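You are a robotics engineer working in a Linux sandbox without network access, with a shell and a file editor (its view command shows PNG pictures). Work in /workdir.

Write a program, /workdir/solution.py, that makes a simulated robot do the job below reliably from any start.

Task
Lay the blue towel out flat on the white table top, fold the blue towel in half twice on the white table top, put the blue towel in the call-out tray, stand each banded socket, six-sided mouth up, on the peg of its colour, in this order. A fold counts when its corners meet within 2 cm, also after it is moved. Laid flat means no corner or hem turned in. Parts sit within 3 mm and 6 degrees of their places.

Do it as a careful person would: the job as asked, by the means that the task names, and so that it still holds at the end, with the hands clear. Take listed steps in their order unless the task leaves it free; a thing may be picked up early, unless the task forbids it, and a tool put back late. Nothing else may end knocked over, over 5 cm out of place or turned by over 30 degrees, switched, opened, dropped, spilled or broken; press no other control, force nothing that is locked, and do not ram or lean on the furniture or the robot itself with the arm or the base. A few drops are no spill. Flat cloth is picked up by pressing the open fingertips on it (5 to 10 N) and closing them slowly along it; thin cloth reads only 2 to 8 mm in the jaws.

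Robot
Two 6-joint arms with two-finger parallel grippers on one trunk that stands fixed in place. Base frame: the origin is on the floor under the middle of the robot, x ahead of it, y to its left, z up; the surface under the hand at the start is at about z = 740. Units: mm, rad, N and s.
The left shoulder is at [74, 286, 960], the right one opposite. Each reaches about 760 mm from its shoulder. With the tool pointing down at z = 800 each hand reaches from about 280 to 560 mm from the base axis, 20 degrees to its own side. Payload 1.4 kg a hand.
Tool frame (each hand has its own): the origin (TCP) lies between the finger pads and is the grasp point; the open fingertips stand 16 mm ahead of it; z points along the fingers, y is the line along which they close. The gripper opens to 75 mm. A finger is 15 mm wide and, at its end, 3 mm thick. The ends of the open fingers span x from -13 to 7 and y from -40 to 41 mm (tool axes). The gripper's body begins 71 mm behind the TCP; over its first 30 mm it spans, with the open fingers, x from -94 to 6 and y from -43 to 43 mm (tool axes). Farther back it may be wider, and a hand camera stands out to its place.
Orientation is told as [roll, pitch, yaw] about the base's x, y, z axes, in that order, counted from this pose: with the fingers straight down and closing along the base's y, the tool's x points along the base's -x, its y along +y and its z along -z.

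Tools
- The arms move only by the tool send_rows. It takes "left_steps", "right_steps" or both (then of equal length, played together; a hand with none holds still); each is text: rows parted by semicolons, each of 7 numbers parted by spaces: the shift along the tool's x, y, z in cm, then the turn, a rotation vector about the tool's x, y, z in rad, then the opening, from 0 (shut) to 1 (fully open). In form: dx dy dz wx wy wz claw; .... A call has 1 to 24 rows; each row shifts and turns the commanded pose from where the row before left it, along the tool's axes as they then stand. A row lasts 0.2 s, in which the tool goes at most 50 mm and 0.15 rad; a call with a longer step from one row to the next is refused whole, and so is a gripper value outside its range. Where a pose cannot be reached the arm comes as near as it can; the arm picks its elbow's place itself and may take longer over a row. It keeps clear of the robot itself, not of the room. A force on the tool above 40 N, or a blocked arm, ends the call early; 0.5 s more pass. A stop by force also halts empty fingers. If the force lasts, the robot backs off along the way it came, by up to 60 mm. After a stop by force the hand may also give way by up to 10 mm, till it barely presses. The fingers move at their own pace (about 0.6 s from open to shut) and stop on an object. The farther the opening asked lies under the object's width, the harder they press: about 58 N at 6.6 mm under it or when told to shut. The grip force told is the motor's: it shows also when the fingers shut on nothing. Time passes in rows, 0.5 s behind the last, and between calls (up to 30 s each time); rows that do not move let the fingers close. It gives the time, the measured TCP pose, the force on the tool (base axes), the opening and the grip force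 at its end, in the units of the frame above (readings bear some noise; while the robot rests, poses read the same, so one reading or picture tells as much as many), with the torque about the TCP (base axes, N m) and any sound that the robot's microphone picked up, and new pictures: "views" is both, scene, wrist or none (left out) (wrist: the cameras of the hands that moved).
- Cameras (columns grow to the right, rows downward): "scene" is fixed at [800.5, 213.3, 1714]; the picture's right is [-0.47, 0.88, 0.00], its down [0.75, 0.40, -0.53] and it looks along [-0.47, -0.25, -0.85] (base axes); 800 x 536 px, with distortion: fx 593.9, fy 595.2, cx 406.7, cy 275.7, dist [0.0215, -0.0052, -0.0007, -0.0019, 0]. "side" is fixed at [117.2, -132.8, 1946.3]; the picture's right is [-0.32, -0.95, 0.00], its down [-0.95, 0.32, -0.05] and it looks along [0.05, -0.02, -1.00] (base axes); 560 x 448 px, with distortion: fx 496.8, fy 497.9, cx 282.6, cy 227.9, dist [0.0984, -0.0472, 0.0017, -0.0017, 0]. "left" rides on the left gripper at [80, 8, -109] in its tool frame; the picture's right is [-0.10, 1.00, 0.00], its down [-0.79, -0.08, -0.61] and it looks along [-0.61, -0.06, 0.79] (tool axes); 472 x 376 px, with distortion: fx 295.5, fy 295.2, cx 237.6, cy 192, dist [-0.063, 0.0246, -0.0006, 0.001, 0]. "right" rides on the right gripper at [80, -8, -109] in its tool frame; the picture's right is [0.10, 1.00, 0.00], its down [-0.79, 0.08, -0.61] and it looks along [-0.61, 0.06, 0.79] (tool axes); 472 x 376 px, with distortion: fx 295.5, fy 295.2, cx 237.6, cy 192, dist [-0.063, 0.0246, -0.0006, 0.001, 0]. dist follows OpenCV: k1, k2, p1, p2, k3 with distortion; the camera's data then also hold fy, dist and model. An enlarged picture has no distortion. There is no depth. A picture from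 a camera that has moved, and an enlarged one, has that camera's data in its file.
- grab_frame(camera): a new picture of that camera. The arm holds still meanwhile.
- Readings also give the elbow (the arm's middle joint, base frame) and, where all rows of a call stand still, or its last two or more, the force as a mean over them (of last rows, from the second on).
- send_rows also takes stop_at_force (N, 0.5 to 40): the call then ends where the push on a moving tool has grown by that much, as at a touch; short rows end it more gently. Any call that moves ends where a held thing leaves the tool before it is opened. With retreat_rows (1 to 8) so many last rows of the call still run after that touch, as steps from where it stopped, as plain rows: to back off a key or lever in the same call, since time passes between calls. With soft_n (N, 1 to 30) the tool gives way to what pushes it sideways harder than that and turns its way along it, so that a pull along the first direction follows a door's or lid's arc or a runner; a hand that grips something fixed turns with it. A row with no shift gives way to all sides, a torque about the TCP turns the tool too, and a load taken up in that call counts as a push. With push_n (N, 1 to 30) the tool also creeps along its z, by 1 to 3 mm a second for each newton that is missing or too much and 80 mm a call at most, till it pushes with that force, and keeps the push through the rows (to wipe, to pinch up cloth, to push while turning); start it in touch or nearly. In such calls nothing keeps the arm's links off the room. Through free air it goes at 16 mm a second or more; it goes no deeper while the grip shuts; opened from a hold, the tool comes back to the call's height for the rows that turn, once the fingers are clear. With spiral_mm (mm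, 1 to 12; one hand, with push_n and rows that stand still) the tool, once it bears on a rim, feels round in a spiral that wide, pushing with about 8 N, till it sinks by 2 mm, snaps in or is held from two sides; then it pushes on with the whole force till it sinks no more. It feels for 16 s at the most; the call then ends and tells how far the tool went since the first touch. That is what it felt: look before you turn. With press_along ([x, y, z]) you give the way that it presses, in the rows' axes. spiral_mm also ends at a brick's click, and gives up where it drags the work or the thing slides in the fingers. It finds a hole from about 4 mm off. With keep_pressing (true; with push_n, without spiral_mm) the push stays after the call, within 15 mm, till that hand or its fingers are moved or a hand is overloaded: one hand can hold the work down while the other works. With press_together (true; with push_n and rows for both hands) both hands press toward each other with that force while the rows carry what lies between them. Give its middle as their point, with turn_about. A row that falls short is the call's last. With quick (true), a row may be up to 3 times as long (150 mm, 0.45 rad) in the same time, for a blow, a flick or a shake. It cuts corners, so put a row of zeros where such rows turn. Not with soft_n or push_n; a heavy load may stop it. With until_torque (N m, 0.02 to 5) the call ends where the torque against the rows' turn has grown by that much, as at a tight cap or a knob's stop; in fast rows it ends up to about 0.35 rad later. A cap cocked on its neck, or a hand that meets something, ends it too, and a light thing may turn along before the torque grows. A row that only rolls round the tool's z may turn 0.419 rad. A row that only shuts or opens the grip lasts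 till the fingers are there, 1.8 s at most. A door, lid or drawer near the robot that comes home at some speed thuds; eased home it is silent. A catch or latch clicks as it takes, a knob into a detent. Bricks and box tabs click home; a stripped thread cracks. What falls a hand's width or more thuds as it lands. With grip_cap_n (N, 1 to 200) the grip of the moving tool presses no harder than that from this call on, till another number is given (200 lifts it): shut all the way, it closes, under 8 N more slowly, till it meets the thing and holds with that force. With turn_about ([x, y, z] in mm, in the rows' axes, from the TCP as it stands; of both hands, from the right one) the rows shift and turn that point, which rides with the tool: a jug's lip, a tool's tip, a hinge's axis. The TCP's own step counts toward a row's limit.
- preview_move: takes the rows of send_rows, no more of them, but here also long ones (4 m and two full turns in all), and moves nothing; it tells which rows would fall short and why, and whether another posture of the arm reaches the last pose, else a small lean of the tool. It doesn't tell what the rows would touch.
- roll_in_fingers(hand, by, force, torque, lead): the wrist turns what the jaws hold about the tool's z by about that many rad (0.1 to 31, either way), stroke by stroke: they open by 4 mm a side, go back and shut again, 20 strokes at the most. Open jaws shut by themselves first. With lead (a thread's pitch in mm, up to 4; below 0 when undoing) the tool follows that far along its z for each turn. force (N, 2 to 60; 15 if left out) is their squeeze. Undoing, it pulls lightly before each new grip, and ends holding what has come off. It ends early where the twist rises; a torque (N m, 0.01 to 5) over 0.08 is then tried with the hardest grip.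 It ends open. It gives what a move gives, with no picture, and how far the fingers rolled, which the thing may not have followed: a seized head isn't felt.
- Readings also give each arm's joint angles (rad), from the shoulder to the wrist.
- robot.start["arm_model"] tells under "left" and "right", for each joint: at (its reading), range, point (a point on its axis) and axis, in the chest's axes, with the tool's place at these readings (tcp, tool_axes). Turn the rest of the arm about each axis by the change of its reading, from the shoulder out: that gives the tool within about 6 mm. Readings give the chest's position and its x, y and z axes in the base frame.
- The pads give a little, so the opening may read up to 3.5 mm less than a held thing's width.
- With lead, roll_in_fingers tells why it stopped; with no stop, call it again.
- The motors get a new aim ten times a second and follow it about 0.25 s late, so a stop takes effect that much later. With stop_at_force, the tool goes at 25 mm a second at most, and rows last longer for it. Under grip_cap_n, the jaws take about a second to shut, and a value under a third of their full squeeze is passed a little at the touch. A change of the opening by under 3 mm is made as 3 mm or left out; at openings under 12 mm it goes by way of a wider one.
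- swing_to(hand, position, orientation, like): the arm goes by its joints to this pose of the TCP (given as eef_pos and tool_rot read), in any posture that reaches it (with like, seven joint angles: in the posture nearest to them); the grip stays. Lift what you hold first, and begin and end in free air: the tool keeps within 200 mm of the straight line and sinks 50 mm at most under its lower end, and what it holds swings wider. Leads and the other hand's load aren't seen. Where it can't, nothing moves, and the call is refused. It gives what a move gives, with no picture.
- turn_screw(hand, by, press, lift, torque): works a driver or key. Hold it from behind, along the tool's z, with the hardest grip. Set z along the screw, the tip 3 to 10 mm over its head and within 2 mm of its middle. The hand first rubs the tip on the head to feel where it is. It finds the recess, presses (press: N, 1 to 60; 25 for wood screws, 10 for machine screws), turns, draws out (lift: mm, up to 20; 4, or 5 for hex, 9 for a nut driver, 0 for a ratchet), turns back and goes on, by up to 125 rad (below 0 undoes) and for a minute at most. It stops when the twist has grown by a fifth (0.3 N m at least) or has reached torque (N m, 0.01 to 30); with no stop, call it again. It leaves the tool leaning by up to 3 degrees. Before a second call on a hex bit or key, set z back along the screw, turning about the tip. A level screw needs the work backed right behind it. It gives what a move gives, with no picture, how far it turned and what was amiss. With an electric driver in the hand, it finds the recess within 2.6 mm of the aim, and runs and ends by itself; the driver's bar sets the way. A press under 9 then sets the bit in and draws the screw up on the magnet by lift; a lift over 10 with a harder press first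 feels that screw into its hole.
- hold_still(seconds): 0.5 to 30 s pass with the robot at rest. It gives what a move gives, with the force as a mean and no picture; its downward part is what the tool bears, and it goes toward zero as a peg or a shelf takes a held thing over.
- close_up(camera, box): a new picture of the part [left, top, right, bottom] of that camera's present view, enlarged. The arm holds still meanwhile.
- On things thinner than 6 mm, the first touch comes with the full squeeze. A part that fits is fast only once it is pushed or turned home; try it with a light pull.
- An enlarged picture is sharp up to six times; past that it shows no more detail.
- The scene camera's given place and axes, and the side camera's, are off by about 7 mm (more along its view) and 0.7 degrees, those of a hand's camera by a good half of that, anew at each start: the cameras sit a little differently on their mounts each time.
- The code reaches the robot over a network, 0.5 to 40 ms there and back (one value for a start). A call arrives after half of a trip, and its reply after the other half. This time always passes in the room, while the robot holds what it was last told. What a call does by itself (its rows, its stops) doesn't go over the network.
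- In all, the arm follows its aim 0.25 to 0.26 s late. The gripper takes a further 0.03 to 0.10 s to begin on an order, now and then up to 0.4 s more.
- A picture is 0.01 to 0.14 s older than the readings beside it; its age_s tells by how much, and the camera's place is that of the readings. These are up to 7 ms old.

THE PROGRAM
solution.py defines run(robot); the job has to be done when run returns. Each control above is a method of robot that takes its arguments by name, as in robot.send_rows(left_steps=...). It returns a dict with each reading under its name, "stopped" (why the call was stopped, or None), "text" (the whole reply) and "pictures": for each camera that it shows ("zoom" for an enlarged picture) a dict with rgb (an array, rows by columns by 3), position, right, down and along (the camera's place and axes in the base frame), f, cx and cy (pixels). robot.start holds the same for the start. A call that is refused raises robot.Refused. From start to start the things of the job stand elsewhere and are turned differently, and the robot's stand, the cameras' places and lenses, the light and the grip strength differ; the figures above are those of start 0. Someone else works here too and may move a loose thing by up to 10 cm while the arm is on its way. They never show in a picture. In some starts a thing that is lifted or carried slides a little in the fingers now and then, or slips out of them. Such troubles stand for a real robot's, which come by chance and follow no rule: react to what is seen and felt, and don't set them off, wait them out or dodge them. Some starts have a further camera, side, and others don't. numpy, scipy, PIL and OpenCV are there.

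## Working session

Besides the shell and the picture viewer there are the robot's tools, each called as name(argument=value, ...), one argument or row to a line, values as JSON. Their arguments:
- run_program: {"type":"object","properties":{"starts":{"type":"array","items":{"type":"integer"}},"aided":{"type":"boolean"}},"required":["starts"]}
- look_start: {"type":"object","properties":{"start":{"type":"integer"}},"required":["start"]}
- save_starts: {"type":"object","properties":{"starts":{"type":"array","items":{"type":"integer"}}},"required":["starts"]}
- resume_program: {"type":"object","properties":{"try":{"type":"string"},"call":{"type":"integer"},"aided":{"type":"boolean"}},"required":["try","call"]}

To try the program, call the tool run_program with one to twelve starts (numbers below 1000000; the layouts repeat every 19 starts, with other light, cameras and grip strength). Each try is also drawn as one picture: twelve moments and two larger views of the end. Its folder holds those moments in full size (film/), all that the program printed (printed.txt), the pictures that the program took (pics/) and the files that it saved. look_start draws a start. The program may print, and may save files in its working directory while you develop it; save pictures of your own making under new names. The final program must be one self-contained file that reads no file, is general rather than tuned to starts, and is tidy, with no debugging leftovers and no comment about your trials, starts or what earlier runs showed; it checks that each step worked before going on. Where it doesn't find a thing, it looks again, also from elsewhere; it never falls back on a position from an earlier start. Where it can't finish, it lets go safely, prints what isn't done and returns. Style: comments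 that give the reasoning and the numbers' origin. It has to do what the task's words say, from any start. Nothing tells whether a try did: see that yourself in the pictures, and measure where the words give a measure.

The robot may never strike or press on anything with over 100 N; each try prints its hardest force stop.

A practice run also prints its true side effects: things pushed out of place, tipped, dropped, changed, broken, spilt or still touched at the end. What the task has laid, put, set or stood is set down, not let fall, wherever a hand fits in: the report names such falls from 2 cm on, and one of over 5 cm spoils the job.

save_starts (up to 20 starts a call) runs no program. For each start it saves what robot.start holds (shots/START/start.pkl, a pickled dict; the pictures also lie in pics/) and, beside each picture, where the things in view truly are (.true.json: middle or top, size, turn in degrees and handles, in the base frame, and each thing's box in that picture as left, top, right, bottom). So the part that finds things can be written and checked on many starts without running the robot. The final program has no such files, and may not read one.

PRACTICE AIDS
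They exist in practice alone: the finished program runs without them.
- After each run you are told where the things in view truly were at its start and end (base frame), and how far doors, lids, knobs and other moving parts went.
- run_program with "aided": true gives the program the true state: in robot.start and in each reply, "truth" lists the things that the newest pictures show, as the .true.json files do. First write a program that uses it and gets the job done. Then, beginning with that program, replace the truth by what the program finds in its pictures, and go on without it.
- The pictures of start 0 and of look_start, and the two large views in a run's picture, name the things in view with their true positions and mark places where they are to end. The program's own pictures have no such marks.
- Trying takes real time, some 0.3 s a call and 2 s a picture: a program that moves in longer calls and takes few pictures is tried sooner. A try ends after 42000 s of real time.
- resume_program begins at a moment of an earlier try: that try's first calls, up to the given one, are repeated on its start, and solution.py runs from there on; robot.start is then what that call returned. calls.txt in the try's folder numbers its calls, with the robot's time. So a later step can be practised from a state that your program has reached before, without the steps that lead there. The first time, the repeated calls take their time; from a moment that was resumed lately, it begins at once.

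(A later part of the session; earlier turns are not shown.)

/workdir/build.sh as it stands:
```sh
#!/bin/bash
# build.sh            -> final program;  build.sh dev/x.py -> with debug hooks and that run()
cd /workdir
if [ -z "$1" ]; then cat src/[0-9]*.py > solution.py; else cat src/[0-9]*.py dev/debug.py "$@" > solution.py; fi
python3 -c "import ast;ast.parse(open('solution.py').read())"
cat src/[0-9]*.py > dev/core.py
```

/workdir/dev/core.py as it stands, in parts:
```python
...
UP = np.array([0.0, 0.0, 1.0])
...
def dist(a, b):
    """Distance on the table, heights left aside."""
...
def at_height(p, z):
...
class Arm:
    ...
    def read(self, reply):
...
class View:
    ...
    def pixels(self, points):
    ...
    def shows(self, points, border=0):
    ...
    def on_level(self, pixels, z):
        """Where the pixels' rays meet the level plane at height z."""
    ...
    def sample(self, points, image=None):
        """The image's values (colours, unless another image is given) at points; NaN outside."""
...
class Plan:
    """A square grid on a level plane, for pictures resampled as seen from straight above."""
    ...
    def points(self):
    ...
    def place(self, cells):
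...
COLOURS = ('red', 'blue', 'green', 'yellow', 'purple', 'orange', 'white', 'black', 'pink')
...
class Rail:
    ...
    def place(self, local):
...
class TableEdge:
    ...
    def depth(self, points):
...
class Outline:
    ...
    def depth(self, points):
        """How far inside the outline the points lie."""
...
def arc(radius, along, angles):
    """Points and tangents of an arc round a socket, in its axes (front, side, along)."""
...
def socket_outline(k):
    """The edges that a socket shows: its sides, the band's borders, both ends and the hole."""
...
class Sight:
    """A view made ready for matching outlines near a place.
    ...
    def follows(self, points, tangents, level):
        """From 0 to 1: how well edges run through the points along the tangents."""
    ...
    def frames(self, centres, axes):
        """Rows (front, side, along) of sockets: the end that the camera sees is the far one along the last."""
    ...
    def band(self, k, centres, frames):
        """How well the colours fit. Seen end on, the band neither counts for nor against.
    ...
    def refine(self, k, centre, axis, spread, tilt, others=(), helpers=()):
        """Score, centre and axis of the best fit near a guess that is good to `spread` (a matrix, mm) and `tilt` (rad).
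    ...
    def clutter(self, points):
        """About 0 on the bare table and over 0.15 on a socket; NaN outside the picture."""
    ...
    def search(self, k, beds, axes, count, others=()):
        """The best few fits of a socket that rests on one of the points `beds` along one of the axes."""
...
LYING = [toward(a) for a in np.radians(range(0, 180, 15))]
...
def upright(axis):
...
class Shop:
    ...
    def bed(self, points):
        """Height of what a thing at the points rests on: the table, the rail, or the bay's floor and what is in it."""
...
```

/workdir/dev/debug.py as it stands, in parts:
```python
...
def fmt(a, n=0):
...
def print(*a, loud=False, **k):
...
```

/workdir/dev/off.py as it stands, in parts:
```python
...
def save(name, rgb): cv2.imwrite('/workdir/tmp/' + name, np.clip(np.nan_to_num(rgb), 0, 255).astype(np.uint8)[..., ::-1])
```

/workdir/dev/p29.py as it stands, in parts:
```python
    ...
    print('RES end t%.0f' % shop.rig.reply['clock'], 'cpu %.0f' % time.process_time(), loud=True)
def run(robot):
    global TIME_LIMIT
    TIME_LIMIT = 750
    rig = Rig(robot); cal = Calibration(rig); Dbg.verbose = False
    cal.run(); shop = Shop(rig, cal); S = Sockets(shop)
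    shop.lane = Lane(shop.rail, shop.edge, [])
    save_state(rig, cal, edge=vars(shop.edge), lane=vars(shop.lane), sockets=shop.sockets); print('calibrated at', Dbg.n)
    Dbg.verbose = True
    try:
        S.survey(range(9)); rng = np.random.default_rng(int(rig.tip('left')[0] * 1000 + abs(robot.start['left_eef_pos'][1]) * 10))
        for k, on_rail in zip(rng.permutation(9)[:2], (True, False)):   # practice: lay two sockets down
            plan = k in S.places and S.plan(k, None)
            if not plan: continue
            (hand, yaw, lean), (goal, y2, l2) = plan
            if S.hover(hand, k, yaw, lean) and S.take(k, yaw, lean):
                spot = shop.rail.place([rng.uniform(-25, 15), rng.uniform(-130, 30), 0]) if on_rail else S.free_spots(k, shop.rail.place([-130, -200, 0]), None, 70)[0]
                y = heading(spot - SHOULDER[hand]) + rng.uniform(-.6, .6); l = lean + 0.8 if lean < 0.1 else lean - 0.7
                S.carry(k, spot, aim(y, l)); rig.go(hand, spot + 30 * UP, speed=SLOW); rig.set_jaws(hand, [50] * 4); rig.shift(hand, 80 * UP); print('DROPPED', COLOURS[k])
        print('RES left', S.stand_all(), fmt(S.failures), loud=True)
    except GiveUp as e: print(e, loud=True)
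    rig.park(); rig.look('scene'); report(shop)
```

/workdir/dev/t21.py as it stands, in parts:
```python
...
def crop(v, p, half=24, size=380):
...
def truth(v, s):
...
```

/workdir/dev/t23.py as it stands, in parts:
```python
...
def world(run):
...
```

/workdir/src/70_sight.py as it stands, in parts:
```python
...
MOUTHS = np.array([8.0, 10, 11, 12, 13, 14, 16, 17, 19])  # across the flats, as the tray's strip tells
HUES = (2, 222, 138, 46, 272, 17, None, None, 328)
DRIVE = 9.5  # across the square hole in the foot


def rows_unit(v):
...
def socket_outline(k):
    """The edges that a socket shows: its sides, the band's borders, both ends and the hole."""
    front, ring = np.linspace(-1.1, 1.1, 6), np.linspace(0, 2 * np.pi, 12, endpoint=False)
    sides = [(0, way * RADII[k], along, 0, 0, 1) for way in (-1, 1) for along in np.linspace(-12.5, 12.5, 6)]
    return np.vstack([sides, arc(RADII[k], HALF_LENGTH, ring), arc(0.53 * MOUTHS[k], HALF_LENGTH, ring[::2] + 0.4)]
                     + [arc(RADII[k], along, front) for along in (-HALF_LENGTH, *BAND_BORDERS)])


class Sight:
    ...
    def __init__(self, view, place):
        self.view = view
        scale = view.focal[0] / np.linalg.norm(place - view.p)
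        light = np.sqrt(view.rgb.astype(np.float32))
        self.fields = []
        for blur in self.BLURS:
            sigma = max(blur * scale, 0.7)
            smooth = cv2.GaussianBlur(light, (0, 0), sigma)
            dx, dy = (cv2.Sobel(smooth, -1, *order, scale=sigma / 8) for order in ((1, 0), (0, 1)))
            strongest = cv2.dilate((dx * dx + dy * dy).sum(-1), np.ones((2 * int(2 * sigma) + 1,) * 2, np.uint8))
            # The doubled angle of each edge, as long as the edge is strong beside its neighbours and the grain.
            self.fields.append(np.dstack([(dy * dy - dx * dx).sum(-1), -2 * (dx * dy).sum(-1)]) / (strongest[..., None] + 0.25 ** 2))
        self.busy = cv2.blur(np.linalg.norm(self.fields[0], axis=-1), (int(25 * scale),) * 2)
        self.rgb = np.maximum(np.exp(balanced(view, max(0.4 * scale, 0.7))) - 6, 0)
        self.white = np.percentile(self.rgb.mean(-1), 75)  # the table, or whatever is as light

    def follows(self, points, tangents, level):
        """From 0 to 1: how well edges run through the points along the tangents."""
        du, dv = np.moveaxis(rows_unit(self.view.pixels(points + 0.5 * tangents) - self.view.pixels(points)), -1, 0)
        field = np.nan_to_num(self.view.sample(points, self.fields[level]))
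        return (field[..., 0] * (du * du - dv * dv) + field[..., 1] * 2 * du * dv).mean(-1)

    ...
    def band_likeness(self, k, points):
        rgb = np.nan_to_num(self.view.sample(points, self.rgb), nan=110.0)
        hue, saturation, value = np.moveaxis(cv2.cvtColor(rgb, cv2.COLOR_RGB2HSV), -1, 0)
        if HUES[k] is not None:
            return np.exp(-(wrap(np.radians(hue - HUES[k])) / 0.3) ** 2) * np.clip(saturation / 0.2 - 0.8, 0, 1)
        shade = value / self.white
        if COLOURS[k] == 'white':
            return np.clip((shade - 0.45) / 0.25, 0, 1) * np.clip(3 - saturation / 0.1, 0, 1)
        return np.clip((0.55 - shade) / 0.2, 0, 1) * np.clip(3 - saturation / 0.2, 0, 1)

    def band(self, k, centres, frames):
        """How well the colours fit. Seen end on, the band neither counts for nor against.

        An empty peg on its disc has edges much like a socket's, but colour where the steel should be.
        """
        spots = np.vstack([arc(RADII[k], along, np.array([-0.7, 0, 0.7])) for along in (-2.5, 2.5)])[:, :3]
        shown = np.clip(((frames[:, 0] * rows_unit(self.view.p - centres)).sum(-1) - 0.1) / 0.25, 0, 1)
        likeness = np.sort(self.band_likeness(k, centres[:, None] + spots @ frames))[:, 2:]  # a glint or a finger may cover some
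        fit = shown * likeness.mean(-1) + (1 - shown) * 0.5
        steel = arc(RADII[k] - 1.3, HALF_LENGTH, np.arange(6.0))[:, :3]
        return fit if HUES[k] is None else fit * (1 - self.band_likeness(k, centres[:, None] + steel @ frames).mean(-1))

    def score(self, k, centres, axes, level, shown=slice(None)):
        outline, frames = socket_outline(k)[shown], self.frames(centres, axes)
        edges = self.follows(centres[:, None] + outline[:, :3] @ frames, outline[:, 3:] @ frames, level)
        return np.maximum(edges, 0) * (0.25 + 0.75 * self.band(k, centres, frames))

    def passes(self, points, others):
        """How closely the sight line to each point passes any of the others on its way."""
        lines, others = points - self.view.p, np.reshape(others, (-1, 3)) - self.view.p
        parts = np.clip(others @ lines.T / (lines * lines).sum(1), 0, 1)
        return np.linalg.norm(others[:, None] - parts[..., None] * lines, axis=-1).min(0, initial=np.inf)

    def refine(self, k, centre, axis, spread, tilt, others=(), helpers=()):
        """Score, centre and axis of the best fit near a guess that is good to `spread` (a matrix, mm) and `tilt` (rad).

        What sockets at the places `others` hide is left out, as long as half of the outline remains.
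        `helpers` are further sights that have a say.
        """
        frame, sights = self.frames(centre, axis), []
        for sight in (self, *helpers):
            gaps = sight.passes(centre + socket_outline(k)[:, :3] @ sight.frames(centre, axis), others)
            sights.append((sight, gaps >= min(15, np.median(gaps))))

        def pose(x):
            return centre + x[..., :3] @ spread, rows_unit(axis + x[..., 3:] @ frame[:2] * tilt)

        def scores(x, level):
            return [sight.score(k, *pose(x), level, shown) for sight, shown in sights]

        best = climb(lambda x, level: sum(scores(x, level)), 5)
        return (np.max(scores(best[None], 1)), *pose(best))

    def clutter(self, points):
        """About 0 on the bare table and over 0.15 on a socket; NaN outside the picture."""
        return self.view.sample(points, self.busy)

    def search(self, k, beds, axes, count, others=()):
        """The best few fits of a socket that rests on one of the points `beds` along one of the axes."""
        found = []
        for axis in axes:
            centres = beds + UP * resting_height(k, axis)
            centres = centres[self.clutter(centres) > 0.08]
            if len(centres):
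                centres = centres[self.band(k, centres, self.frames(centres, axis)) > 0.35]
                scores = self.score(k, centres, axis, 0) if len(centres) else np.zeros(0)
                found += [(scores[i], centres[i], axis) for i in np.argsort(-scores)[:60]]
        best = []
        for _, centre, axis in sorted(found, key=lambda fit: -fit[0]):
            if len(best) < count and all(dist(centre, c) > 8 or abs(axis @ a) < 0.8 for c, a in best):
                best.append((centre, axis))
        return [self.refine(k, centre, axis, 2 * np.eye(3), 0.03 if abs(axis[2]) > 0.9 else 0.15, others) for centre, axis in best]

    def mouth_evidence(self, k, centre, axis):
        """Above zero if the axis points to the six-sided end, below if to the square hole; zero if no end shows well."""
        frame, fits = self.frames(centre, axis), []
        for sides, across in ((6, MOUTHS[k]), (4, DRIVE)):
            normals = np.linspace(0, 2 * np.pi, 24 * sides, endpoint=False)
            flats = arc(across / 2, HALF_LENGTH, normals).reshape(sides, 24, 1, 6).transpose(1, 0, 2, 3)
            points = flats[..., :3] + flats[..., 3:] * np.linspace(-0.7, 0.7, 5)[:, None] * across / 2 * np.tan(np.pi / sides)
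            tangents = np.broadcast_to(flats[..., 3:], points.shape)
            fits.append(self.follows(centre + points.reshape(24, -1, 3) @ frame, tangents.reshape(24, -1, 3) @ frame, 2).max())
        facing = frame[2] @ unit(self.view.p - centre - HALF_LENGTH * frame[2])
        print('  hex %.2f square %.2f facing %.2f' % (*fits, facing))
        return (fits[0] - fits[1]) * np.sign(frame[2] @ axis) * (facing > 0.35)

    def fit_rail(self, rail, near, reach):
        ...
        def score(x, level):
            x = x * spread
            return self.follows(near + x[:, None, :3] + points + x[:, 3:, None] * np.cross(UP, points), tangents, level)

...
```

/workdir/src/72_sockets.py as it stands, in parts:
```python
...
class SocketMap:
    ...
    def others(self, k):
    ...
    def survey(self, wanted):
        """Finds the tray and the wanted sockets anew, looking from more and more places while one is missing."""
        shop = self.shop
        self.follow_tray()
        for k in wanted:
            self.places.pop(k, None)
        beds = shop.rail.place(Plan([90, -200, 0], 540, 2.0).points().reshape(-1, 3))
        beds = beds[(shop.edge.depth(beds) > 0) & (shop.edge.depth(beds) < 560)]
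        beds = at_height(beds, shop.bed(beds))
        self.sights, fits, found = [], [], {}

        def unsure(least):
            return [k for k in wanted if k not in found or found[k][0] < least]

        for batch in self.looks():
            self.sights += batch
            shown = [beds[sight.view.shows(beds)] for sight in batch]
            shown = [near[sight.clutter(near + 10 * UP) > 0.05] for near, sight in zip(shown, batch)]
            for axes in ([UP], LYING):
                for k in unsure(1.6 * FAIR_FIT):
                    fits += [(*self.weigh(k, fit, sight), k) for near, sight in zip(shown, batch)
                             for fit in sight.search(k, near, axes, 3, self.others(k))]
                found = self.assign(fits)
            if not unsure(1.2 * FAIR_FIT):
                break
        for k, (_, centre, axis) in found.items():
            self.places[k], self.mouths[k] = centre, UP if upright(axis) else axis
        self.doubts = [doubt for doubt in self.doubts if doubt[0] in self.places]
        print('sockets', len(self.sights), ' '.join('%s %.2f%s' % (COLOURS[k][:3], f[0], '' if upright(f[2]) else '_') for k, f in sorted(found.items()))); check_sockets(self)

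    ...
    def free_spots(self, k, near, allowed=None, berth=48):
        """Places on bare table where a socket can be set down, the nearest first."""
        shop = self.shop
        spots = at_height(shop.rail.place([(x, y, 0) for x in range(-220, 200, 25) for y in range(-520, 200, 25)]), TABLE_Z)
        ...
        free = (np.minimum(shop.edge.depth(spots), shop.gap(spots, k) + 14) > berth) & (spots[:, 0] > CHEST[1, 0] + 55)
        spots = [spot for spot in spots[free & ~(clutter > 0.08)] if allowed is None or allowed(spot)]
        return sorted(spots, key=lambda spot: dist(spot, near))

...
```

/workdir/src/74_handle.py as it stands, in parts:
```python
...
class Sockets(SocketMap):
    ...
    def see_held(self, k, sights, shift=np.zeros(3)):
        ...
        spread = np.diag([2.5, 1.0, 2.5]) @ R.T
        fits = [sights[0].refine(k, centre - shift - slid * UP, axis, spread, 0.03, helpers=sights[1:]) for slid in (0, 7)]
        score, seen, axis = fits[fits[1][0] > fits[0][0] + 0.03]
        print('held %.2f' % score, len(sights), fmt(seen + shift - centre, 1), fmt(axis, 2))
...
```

```bash
cd /workdir && sed -i 's/score, seen, axis = fits\[fits\[1\]\[0\] > fits\[0\]\[0\] + 0.03\]/score, seen, axis = fits[1] if fits[1][0] > fits[0][0] + 0.03 else fits[0]/' src/74_handle.py && cat >> dev/debug.py <<'E'
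def guarded(f):
    import traceback
    def g(robot):
        try: f(robot)
        except Exception: traceback.print_exc(file=_log); print('CRASH', ' '.join(traceback.format_exc().split('\n')[-5:])[-300:], loud=True)
    return g
E
sed -i 's/^def run(robot):/@guarded\ndef run(robot):/' dev/p29.py; ./build.sh dev/p29.py
for s in 1 5 3 16; do echo == $s; grep -vE '^  #|^tray|hex' runs/061_start$s/log.txt | cut -c1-130; done; python3 -m pyflakes solution.py 2>&1 | head
```

```text
== 1
calibrated at 32
sockets 6 red 0.59 blu 0.55 gre 0.49 yel 0.64 pur 0.45 ora 0.57 whi 0.64 bla 0.66 pin 0.55
   err ora [-2,-2,-4] t0
inspect yellow 0.55 rival 0.19 moved [-0.2,0.2,0.5] axis [0.04,-0.01,1.0]
   true [0.9,1.1,0.0] t0 #44
DROPPED yellow
sockets 6 red 0.59 blu 0.54 gre 0.49 yel 0.34_ pur 0.45 ora 0.58 whi 0.63 bla 0.68 pin 0.56
   err yel [0,0,0] t90 ora [-2,-2,-4] t0
PLAN pink ('left', '[-1.56,-0.0]', '[357,-66,773]', '[-1.49,-0.0]')
sockets 6 pin 0.55
   err yel [0,0,0] t90 ora [-2,-2,-4] t0
PLAN pink ('left', '[-1.56,-0.0]', '[357,-66,773]', '[-1.49,-0.0]')
sockets 6 pin 0.56
   err yel [0,0,0] t90 ora [-2,-2,-4] t0
PLAN pink ('left', '[-1.56,0.1]', '[357,-66,773]', '[-1.34,0.1]')
sockets 6 pin 0.55
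   err yel [0,0,0] t90 ora [-2,-2,-4] t0
PLAN pink ('left', '[-1.56,0.1]', '[357,-66,773]', '[-1.34,0.1]')
sockets 6 pin 0.55
   err yel [0,0,0] t90 ora [-2,-2,-4] t0
PLAN pink ('left', '[1.29,-0.0]', '[357,-66,773]', '[-1.34,-0.0]')
sockets 6 pin 0.56
   err yel [0,0,0] t90 ora [-2,-2,-4] t0
PLAN pink ('left', '[0.69,-0.2]', '[357,-66,773]', '[-2.09,-0.2]')
inspect pink 0.35 rival 0.23 moved [2.0,3.4,0.0] axis [0.02,-0.01,1.0]
   true [-0.1,-2.1,1.3] t0 #118
  rail 0.67 [-2.8,-1.0,0.4]
== 5
calibrated at 34
sockets 6 red 0.75 blu 0.72 gre 0.72 yel 0.71 pur 0.70 ora 0.68 whi 0.59 bla 0.73 pin 0.65
   err yel [-5,-1,-5] t0 bla [6,4,5] t0 pin [-5,-2,-5] t0
inspect blue 0.67 rival 0.16 moved [-1.2,-0.4,-0.1] axis [-0.0,0.01,1.0]
   true [1.4,-0.5,0.4] t0 #45
DROPPED blue
inspect black 0.63 rival 0.25 moved [-6.9,-2.5,-2.3] axis [0.0,-0.01,1.0]
   true [1.3,-1.1,-2.3] t0 #55
DROPPED black
sockets 6 red 0.75 blu 0.42_ gre 0.72 yel 0.71 pur 0.72 ora 0.68 whi 0.67 bla 0.50_ pin 0.64
   err blu [-2,1,0] t90 yel [-5,-1,-5] t0 pur [4,3,4] t0 bla [1,2,1] t90 pin [-5,-2,-5] t0
PLAN pink ('right', '[0.46,0.7]', '[489,-151,773]', '[0.63,0.7]')
inspect pink 0.55 rival 0.09 moved [5.2,2.1,4.5] axis [0.01,-0.0,1.0]
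   true [-0.5,-0.5,0.2] t0 #74
  rail 0.73 [-0.2,1.3,0.5]
== 3
calibrated at 34
sockets 6 red 0.60 blu 0.61 gre 0.59 yel 0.56 pur 0.56 ora 0.51 whi 0.60 bla 0.55 pin 0.43
   err 
inspect red 0.65 rival 0.15 moved [-0.5,-2.4,2.0] axis [-0.0,0.0,1.0]
   true [1.2,0.8,-1.7] t0 #44
DROPPED red
inspect yellow 0.67 rival 0.14 moved [-1.0,-0.5,-1.0] axis [0.0,-0.0,1.0]
   true [1.6,0.2,1.1] t0 #53
DROPPED yellow
sockets 16 red 0.62 blu 0.60 gre 0.59 yel 0.36_ pur 0.57 ora 0.51 whi 0.59 bla 0.55 pin 0.42
   err yel [225,77,19] t90
PLAN pink ('right', '[0.35,0.85]', '[482,-76,773]', '[0.64,0.85]')
inspect pink 0.55 rival 0.11 moved [0.1,0.2,-1.1] axis [0.01,0.0,1.0]
   true [0.1,-1.0,1.6] t0 #84
  rail 0.57 [-1.2,0.4,0.3]
== 16
calibrated at 30
sockets 6 red 0.59 blu 0.62 gre 0.54 yel 0.60 pur 0.59 ora 0.60 whi 0.55 bla 0.67 pin 0.54
   err 
inspect purple 0.26 rival 0.19 moved [-2.0,-0.8,4.0] axis [0.0,0.01,1.0]
   true [2.7,1.3,-4.5] t0 #40
DROPPED purple
inspect green 0.22 rival 0.18 moved [-0.4,-0.6,0.8] axis [0.0,-0.0,1.0]
   true [0.8,0.7,-1.4] t0 #49
sockets 6 red 0.59 blu 0.62 gre 0.44 yel 0.60 pur 0.34_ ora 0.61 whi 0.56 bla 0.67 pin 0.54
   err pur [-1,-1,0] t90
PLAN pink ('left', '[-0.51,-0.0]', '[349,-66,773]', '[-1.35,-0.0]')
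inspect pink 0.57 rival 0.24 moved [2.7,0.1,-0.3] axis [0.01,-0.0,1.0]
   true [-1.6,0.7,1.2] t0 #60
  rail 0.79 [-1.6,-1.0,-0.3]
python3.13: No module named pyflakes
```

```bash
cd /workdir && grep -A4 -m1 "PLAN pink" runs/061_start1/log.txt | cut -c1-150; grep -A3 "PLAN pink ('left', '\[1.29" runs/061_start1/log.txt | cut -c1-150; grep -B2 -m2 inspect runs/061_start16/log.txt | cut -c1-120; cd dev; python3 - <<'E'
from t25 import *
ims=[]
V,s,shop=world('061_start16')
for n in (40,49): ims.append(cv2.resize(V[n].rgb,(500,400)))
V,s,shop=world('061_start3')
L=[v for v in V.values() if v.name=='scene' and v.n>58]; 
for v in L:
    c=truth(v,s)['yellow']
    if v.shows(c,20) and v.focal[0]>1500:
        S=Sight(v,c); f=max(S.search(3,Plan(c-9*UP,10,2.).points().reshape(-1,3),LYING,3),key=lambda f:f[0],default=(0,c,UP)); print(v.n,'%.2f'%f[0],fmt(f[1]-c),fmt(f[2],2),S.clutter(c)); im=crop(v,c,50,400); break
ims.append(im)
save('a.png',np.hstack(ims))
E
```

```text
PLAN pink ('left', '[-1.56,-0.0]', '[357,-66,773]', '[-1.49,-0.0]')
  #62 t150 r24 l [215,332,848] F[2,0,-1] o75.1 g0 
  #63 t151 r6 l [215,328,846] F[2,1,0] o75.1 g0 
  #64 t156 r23 l [53,562,948] F[0,-4,-2] o75.1 g0 
tray scene 0.92 0.83 [0.2,-0.0,0.2] 0.002
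PLAN pink ('left', '[1.29,-0.0]', '[357,-66,773]', '[-1.34,-0.0]')
  #107 t208 r11 l [214,359,855] F[1,2,1] o75.1 g0 
  #108 t210 r8 l [53,558,951] F[0,-5,-2] o75.1 g0 
tray scene 0.92 0.83 [0.2,-0.0,0.2] 0.002
   err 
  #39 t96 r18 l [188,32,807] F[-1,0,2] o75.0 g0 
inspect purple 0.26 rival 0.19 moved [-2.0,-0.8,4.0] axis [0.0,0.01,1.0]
--
DROPPED purple
  #48 t110 r10 l [193,131,806] F[0,0,1] o75.0 g0 
inspect green 0.22 rival 0.18 moved [-0.4,-0.6,0.8] axis [0.0,-0.0,1.0]
66 0.17 [2,3,1] [-0.91,0.42,-0.07] 0.3576365
```

View /workdir/tmp/a.png

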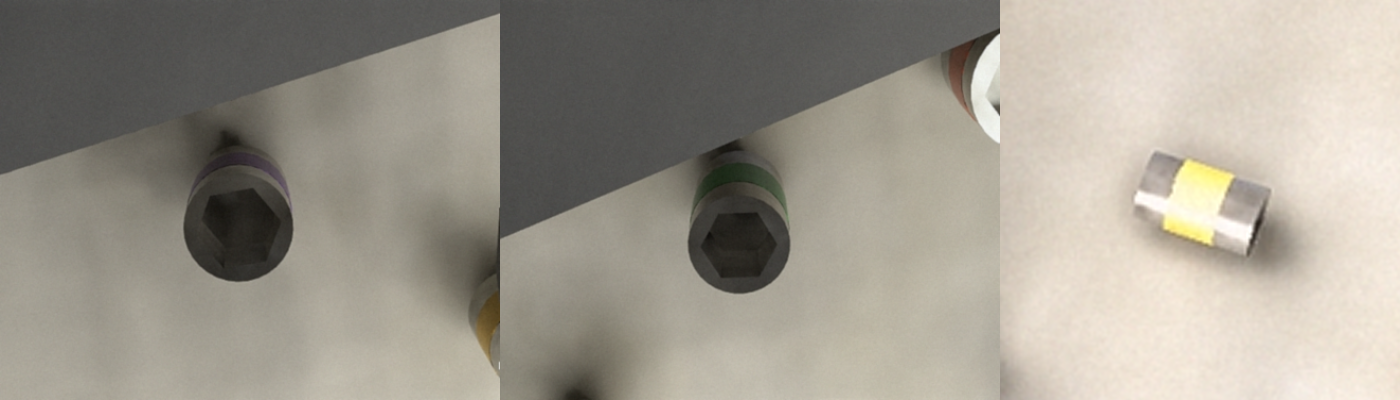

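```bash
cd /workdir/dev; python3 - <<'E'
from t25 import *
V,s,shop=world('061_start3'); v=V[66]; c=truth(v,s)['yellow']; S=Sight(v,c); print(v.d['truth']['yellow banded socket'])
fs=sorted([S.refine(3,c,a,2*np.eye(3),.15) for a in LYING],key=lambda f:-f[0])
for f in fs[:2]:
    fr=S.frames(f[1][None],f[2][None]); o=socket_outline(3)
    print('%.2f'%f[0],fmt(f[1]-c),fmt(f[2],2),'band',S.band(3,f[1][None],fr), [round(float(S.follows(f[1]+o[a:b,:3]@fr[0],o[a:b,3:]@fr[0],1)),2) for a,b in ((0,12),(12,24),(24,30),(30,36),(36,42),(42,48))])
sp=f[1]+arc(9,0,np.array([-.7,0,.7]))[:,:3]@fr[0]; rgb=v.sample(sp,S.rgb); print(fmt(rgb),fmt(v.sample(sp)),fmt(cv2.cvtColor(rgb[None],cv2.COLOR_RGB2HSV),2))
E
```

```text
{'name': 'yellow banded socket', 'centre': [377.0, -36.0, 749.0], 'size': [18.0, 18.0, 30.0], 'yaw': 62.0, 'tilt': 90, 'foot_top_z': [738.0, 760.0]}
0.17 [2,2,-1] [0.91,-0.41,0.07] band [0.4] [0.34, 0.37, 0.56, 0.24, 0.1, 0.27]
0.16 [2,2,-1] [-0.92,0.4,-0.07] band [0.4] [0.32, 0.36, 0.57, 0.22, 0.09, 0.28]
[[232,237,185],[231,235,223],[227,224,133]] [[255,251,185],[254,249,223],[255,242,132]] [[[65.96,0.22,236.74],[81.98,0.05,235.38],[58.03,0.41,227.22]]]
```

```bash
cd /workdir/dev; python3 - <<'E'
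from t25 import *
V,s,shop=world('061_start3'); v=V[66]; c=truth(v,s)['yellow']; S=Sight(v,c)
f=sorted([S.refine(3,c,a,2*np.eye(3),.15) for a in LYING[9:]],key=lambda f:-f[0])[0]
sz=420; uv=v.pixels(f[1]); h=24*v.focal[0]/np.linalg.norm(f[1]-v.p); im=crop(v,f[1],24,sz); print(v.focal[0]/np.linalg.norm(f[1]-v.p))
for p in (v.pixels(f[1]+socket_outline(3)[:,:3]@S.frames(f[1],f[2]))-uv)*sz/2/h+sz/2: cv2.circle(im,tuple(int(x*8) for x in p),16,(255,0,0),-1,cv2.LINE_AA,3)
F=S.fields[1]; v.rgb=np.uint8(np.dstack([128+127*F,255*np.linalg.norm(F,axis=-1)]).clip(0,255)); save('a.png',np.hstack([im,crop(v,f[1],24,sz)]))
E
```

```text
1.4605333620332843
```

View /workdir/tmp/a.png

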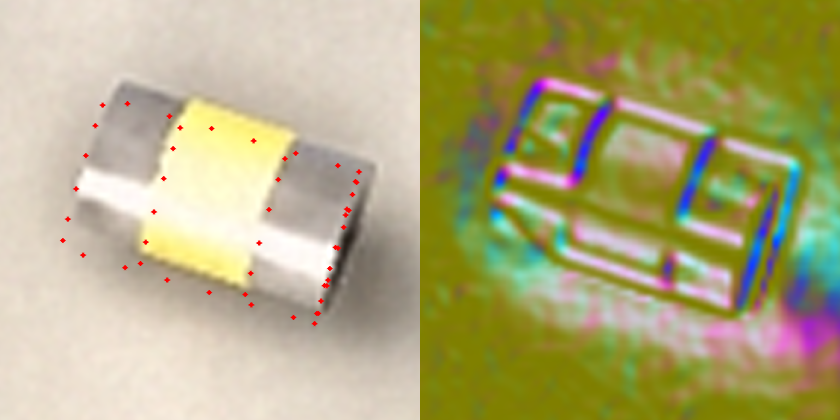

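```bash
cd /workdir/dev; cat > t30.py <<'E'
"""benchmark: true scores (standing, lying, hover) and best false scores"""
from t25 import *
import collections
R=collections.defaultdict(list)
for run in ('061_start1','061_start3','061_start4','061_start5','061_start10','061_start16'):
    V,s,shop=world(run); L=[v for v in V.values() if v.name in('scene','side') and v.n>30]
    log=open('/workdir/runs/%s/log.txt'%run).read()
    hov=[int(x.split('#')[1]) for x in log.split('\n') if x.startswith('   true')]
    for n in hov:
        v=V[n]; T=truth(v,s); k=min(range(9),key=lambda k: np.linalg.norm(v.pixels(T[COLOURS[k]])-v.size/2)); c=T[COLOURS[k]]; S=Sight(v,c)
        R['hover'].append((S.refine(k,c,UP,np.diag([2.5,2.5,1.5]),.03)[0],k,int(run[9:]),n))
    L=[v for v in L if any(t['tilt']>20 for kk,t in v.d['truth'].items() if 'socket' in kk)]
    nc=len({v.name for v in L}); L=L[nc:nc*4]
    beds=shop.rail.place(Plan([90,-200,0],540,2.).points().reshape(-1,3)); beds=beds[(shop.edge.depth(beds)>0)&(shop.edge.depth(beds)<560)]; beds=at_height(beds,shop.bed(beds))
    for v in L:
        T=truth(v,s); S=Sight(v,v.on_level(v.size/2,750.)); near=beds[v.shows(beds)]; near=near[S.clutter(near+10*UP)>.05]
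        for k in range(9):
            c=T[COLOURS[k]]; tilt=v.d['truth'][COLOURS[k]+' banded socket']['tilt']
            for axes in ([UP],LYING):
                if axes is LYING and tilt<20 and (k+v.n)%5: continue
                fits=S.search(k,near,axes,3)
                if v.shows(c,25) and (tilt>20)==(axes is LYING): R[v.name+(' lying' if tilt>20 else ' stand')].append((max([f[0] for f in fits if dist(f[1],c)<7],default=0),k,int(run[9:]),v.n))
                R['false '+v.name+(' lying' if axes is LYING else ' stand')].append((max([f[0] for f in fits if min(dist(f[1],x) for x in T.values())>15],default=0),k,int(run[9:]),v.n))
for key in sorted(R):
    a=np.array(R[key]); o=np.argsort(a[:,0]); print('%-18s'%key,len(a),fmt(np.percentile(a[:,0],[0,10,50,90,100]),2),fmt(a[o[-3:] if 'false' in key else o[:3],1:]))
E
python3 t30.py > ../tmp/before.txt &
sleep 3; cd ..; python3 - <<'E'
p='src/70_sight.py'; s=open(p).read()
s=s.replace("smooth = cv2.GaussianBlur(light, (0, 0), sigma)\n","smooth = cv2.GaussianBlur(light, (0, 0), sigma) - cv2.GaussianBlur(light, (0, 0), 4 * sigma)  # soft shadows drop out\n")
s=s.replace("/ (strongest[..., None] + 0.25 ** 2))","/ (strongest[..., None] + (0.06 + 0.12 / sigma) ** 2))")
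s=s.replace("np.array([-0.7, 0, 0.7])) for along in (-2.5, 2.5)])","np.linspace(-1, 1, 4)) for along in (-2.5, 2.5)])")
s=s.replace("[:, 2:]  # a glint","[:, 3:]  # a glint")
s=s.replace("HUES = (2, 222, 138, 46, 272, 17, None, None, 328)","HUES = (2, 222, 138, 51, 272, 18, None, None, 328)")
s=s.replace("np.clip(saturation / 0.2 - 0.8, 0, 1)","np.clip(saturation / 0.16 - 0.9, 0, 1)")
s=s.replace("centre, axis, 2 * np.eye(3), 0.03 if abs(axis[2]) > 0.9 else 0.15, others) for centre, axis in best]","centre, axis, np.diag([2, 2, 0.3 if upright(axis) else 2]), 0.02 if upright(axis) else 0.15, others)\n                for centre, axis in best]")
open(p,'w').write(s)
E
./build.sh dev/p29.py; cd dev; time python3 t30.py; wait; echo before; cat ../tmp/before.txt
```

```text
false scene lying  53 [0.0,0.0,0.2,0.35,0.38] [[5,10,58],[1,5,66],[5,10,57]]
false scene stand  162 [0.0,0.0,0.12,0.22,0.32] [[6,3,66],[6,1,56],[7,1,56]]
false side lying   50 [0.0,0.0,0.18,0.34,0.38] [[7,4,64],[0,5,70],[6,1,59]]
false side stand   162 [0.0,0.0,0.12,0.3,0.38] [[7,4,64],[6,4,65],[7,4,65]]
hover              18 [0.09,0.23,0.53,0.65,0.69] [[7,10,53],[2,16,49],[4,16,40]]
scene lying        14 [0.0,0.26,0.36,0.47,0.53] [[3,1,57],[3,3,65],[3,3,66]]
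scene stand        93 [0.25,0.43,0.52,0.58,0.64] [[8,3,65],[8,3,64],[7,3,65]]
side lying         18 [0.0,0.22,0.29,0.43,0.47] [[7,5,71],[1,5,70],[4,16,58]]
side stand         85 [0.0,0.0,0.34,0.5,0.62] [[2,1,59],[4,1,59],[6,1,59]]
before
false scene lying  53 [0.0,0.0,0.22,0.36,0.4] [[3,5,67],[6,3,64],[7,10,58]]
false scene stand  162 [0.0,0.0,0.13,0.18,0.32] [[6,4,60],[6,3,66],[7,3,64]]
false side lying   50 [0.0,0.0,0.24,0.36,0.42] [[6,5,69],[6,1,59],[6,4,64]]
false side stand   162 [0.0,0.0,0.15,0.25,0.34] [[7,10,62],[6,5,71],[6,5,70]]
hover              18 [0.08,0.24,0.54,0.65,0.67] [[7,10,53],[2,16,49],[4,16,40]]
scene lying        14 [0.0,0.05,0.37,0.51,0.58] [[3,1,57],[3,3,65],[3,3,66]]
scene stand        93 [0.0,0.47,0.56,0.64,0.67] [[6,3,64],[3,10,58],[8,3,65]]
side lying         18 [0.0,0.0,0.24,0.38,0.47] [[3,3,68],[4,16,56],[7,5,70]]
side stand         85 [0.0,0.0,0.35,0.54,0.64] [[2,1,59],[4,1,59],[6,1,59]]
real	3m43.703s
user	5m0.432s
sys	0m9.687s
```

```bash
cd /workdir/dev; cat > t31.py <<'E'
from t25 import *
ims=[]
for k,st,n,axes in ((5,10,58,LYING),(1,5,66,LYING),(7,4,64,LYING),(0,5,70,LYING),(6,1,59,LYING),(7,4,65,[UP]),(6,3,66,[UP]),(3,1,57,0),(7,10,53,0),(2,16,49,0)):
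    V,s,shop=world('061_start%d'%st); v=V[n]; T=truth(v,s)
    if axes:
        beds=shop.rail.place(Plan([90,-200,0],540,2.).points().reshape(-1,3)); beds=beds[(shop.edge.depth(beds)>0)&(shop.edge.depth(beds)<560)]; beds=at_height(beds,shop.bed(beds))
        S=Sight(v,v.on_level(v.size/2,750.)); near=beds[v.shows(beds)]; near=near[S.clutter(near+10*UP)>.05]
        f=max([f for f in S.search(k,near,axes,3) if min(dist(f[1],x) for x in T.values())>15],key=lambda f:f[0])
    else:
        c=T[COLOURS[k]]; S=Sight(v,c); f=max([S.refine(k,c,a,2*np.eye(3),.1) for a in ([UP] if k!=3 else LYING)],key=lambda f:f[0])
    fr=S.frames(f[1][None],f[2][None]); o=socket_outline(k)
    print(k,st,n,'%.2f'%f[0],'band',fmt(S.band(k,f[1][None],fr),2), fmt([S.follows(f[1]+o[a:b,:3]@fr[0],o[a:b,3:]@fr[0],1) for a,b in ((0,6),(6,12),(12,24),(24,30),(30,36),(36,42),(42,48))],1))
    sz=280; uv=v.pixels(f[1]); h=30*v.focal[0]/np.linalg.norm(f[1]-v.p); im=crop(v,f[1],30,sz)
    for p in (v.pixels(f[1]+o[:,:3]@fr[0])-uv)*sz/2/h+sz/2: cv2.circle(im,tuple(int(x*8) for x in p),10,(255,0,0),-1,cv2.LINE_AA,3)
    ims.append(im)
save('a.png',np.vstack([np.hstack(ims[:5]),np.hstack(ims[5:])]))
E
python3 t31.py
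```

```text
5 10 58 0.37 band [0.98] [0.1,0.2,0.8,0.9,0.0,-0.1,0.3]
1 5 66 0.37 band [1.0] [-0.0,0.2,0.9,0.8,0.0,-0.1,0.3]
7 4 64 0.34 band [1.0] [0.2,0.2,0.7,0.8,0.0,-0.1,0.2]
0 5 70 0.35 band [0.97] [0.1,-0.0,0.7,0.8,0.3,-0.2,0.3]
6 1 59 0.38 band [1.0] [0.1,0.1,0.8,0.6,0.1,0.0,0.5]
7 4 65 0.38 band [0.92] [0.3,0.6,0.4,0.3,0.4,0.6,0.3]
6 3 66 0.28 band [0.98] [0.3,0.0,0.3,0.3,0.3,0.1,0.6]
3 1 57 0.33 band [0.95] [0.7,0.3,0.2,0.2,0.3,0.4,0.4]
7 10 53 0.10 band [0.74] [-0.1,0.3,0.2,0.1,0.1,0.1,0.2]
2 16 49 0.24 band [0.43] [0.4,0.4,0.7,0.1,0.2,0.6,0.1]
```

View /workdir/tmp/a.png

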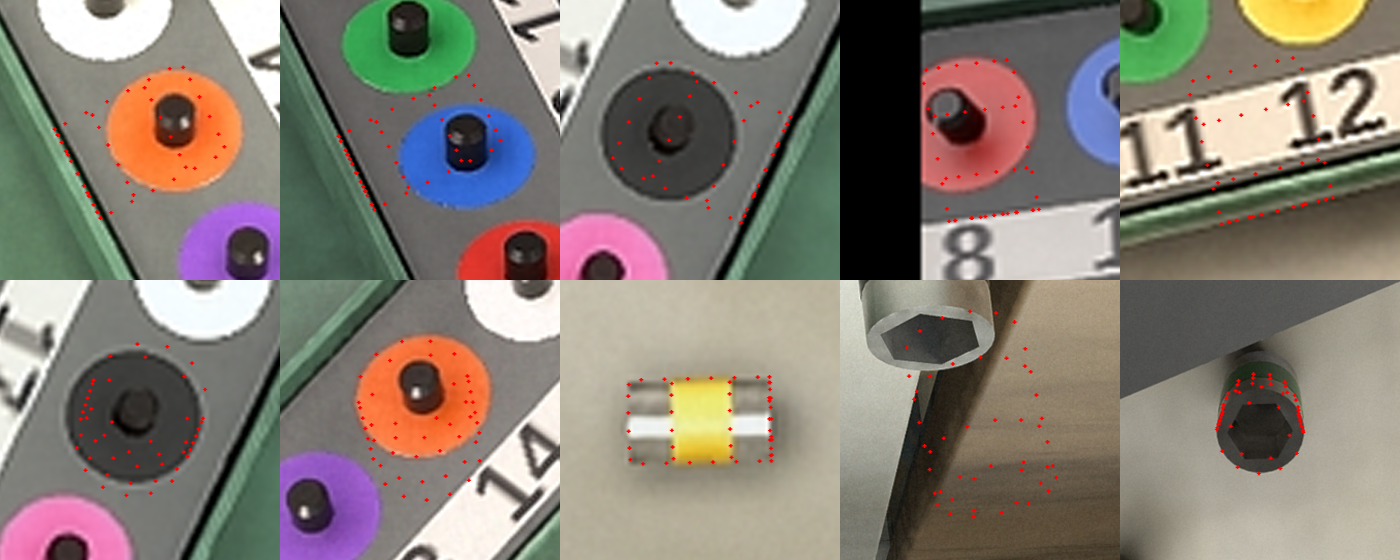

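```bash
cd /workdir; grep -vE '^tray|hex' runs/061_start10/log.txt | sed -n 2,24p | cut -c1-120 | grep -vE 'o(1|2|3|4|5)[0-9]\.'; python3 - <<'E'
p='src/70_sight.py'; s=open(p).read()
s=s.replace('''    """The edges that a socket shows: its sides, the band's borders, both ends and the hole."""''','''    """The edges that a socket shows, six points to each: both sides, the halves of the near end's rim,
    the hole, the far end and the band's borders."""''')
s=s.replace('''        """From 0 to 1: how well edges run through the points along the tangents."""''','''        """Up to 1 for each point: how well an edge runs through it along its tangent."""''')
s=s.replace("return (field[..., 0] * (du * du - dv * dv) + field[..., 1] * 2 * du * dv).mean(-1)","return field[..., 0] * (du * du - dv * dv) + field[..., 1] * 2 * du * dv")
s=s.replace("tangents.reshape(24, -1, 3) @ frame, 2).max())","tangents.reshape(24, -1, 3) @ frame, 2).mean(-1).max())")
s=s.replace("x[:, 3:, None] * np.cross(UP, points), tangents, level)","x[:, 3:, None] * np.cross(UP, points), tangents, level).mean(-1)")
old=s[s.index("    def score(self, k"):s.index("    def passes(")]
new='''    def score(self, k, centres, axes, level, shown=1.0):
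        """The mean of roots keeps one strong edge, such as the tray's, from making up for the others."""
        outline, frames = socket_outline(k), self.frames(centres, axes)
        edges = self.follows(centres[:, None] + outline[:, :3] @ frames, outline[:, 3:] @ frames, level).reshape(-1, 8, 6).mean(-1)
        weights = np.ones_like(edges) * shown
        weights[:, 2:5] *= np.clip(2 * (frames[:, 2] * rows_unit(self.view.p - centres)).sum(-1, keepdims=True), [0.4, 0.4, 0], 1)
        mean = np.average(np.sqrt(np.maximum(edges + 0.05, 0)), -1, weights) ** 2
        return mean * (0.25 + 0.75 * self.band(k, centres, frames))

'''
s=s.replace(old,new)
s=s.replace("        What sockets at the places `others` hide is left out, as long as half of the outline remains.\n","        Edges that sockets at the places `others` hide count less.\n")
s=s.replace("sights.append((sight, gaps >= min(15, np.median(gaps))))","sights.append((sight, 0.05 + (gaps > 15).reshape(8, 6).mean(1) ** 2))")
s=s.replace("centres = centres[self.clutter(centres) > 0.08]","centres = centres[self.clutter(centres) > BARE]")
s=s.replace("DRIVE = 9.5  # across the square hole in the foot\n","DRIVE = 9.5  # across the square hole in the foot\nBARE = 0.03  # more clutter than this is not bare table\n")
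s=s.replace("About 0 on the bare table and over 0.15 on a socket;","The share of edges round the points, 0.1 or more at a socket;")
open(p,'w').write(s)
p='src/72_sockets.py'; s=open(p).read()
s=s.replace("sight.clutter(near + 10 * UP) > 0.05]","sight.clutter(near + 10 * UP) > BARE]").replace("~(clutter > 0.08)","~(clutter > 2 * BARE)")
open(p,'w').write(s)
E
./build.sh dev/p29.py; cd dev; sed -i 's/>\.05\]/>BARE]/; s/for run in (.061_start1.*:$/for run in ["061_start"+a for a in sys.argv[1:]]:/; s/^for key in sorted(R):/pickle.dump(dict(R),open("..\/tmp\/R%s.pkl"%sys.argv[1],"wb"))\nfor key in []:/' t30.py
cat > t30b.sh <<'E'
export OMP_NUM_THREADS=1; python3 t30.py 1 3 16 & python3 t30.py 4 5 10; wait
python3 - <<'F'
from off import *
A=[pickle.load(open('../tmp/R%s.pkl'%n,'rb')) for n in (1,4)]
for key in sorted(A[0]):
    a=np.array(A[0][key]+A[1].get(key,[])); o=np.argsort(a[:,0]); print('%-18s'%key,len(a),fmt(np.percentile(a[:,0],[0,10,50,90,100]),2),fmt(a[o[-3:] if 'false' in key else o[:3],1:]))
F
E
time bash t30b.sh
```

```text
sockets 6 red 0.72 blu 0.72 gre 0.52 yel 0.35 pur 0.60 ora 0.63 whi 0.64 bla 0.55 pin 0.62
   err 
  #43 t104 r20 l [617,210,804] F[-1,0,0] o75.0 g0 
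inspect orange 0.64 rival 0.24 moved [4.4,-1.8,-0.5] axis [0.02,-0.01,1.0]
   true [-2.2,1.5,2.1] t0 #44
DROPPED orange
  #52 t118 r9 l [727,174,804] F[13,-1,-2] o75.0 g0 
inspect black 0.08 rival 0.13 moved [5.4,1.8,-0.5] axis [0.03,0.03,1.0]
   true [-3.4,-2.2,1.2] t0 #53
  #54 t124 r24 l [52,560,942] F[0,-2,-1] o75.0 g0 
sockets 6 red 0.72 blu 0.72 gre 0.52 yel 0.36 pur 0.60 ora 0.41_ whi 0.64 bla 0.45 pin 0.64
   err ora [-3,0,1] t90
PLAN pink ('left', '[-0.22,0.7]', '[494,-89,773]', '[0.17,0.7]')
  #63 t156 r22 l [637,165,800] F[-3,1,2] o75.0 g0 
inspect pink 0.00 rival 0.00 moved [-0.0,0.0,-0.0] axis [0.0,-0.0,1.0]
   true [-55.6,13.4,0.8] t0 #64
false scene lying  53 [0.0,0.0,0.2,0.24,0.27] [[6,10,59],[5,10,57],[4,4,61]]
false scene stand  162 [0.0,0.0,0.14,0.23,0.33] [[7,10,58],[6,1,56],[6,1,58]]
false side lying   50 [0.0,0.0,0.2,0.23,0.31] [[7,5,70],[6,5,69],[6,1,59]]
false side stand   162 [0.0,0.0,0.13,0.32,0.43] [[7,4,64],[6,4,65],[7,4,65]]
hover              18 [0.09,0.25,0.56,0.7,0.74] [[7,10,53],[2,16,49],[4,16,40]]
scene lying        14 [0.27,0.31,0.41,0.5,0.57] [[3,3,65],[3,3,66],[4,16,54]]
scene stand        93 [0.29,0.46,0.56,0.62,0.68] [[8,3,65],[6,3,64],[8,3,64]]
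side lying         18 [0.0,0.2,0.3,0.44,0.49] [[4,16,56],[4,16,58],[1,5,70]]
side stand         85 [0.0,0.0,0.36,0.54,0.66] [[2,1,59],[4,1,59],[6,1,59]]
real	2m3.447s
user	3m1.681s
sys	0m8.333s
```

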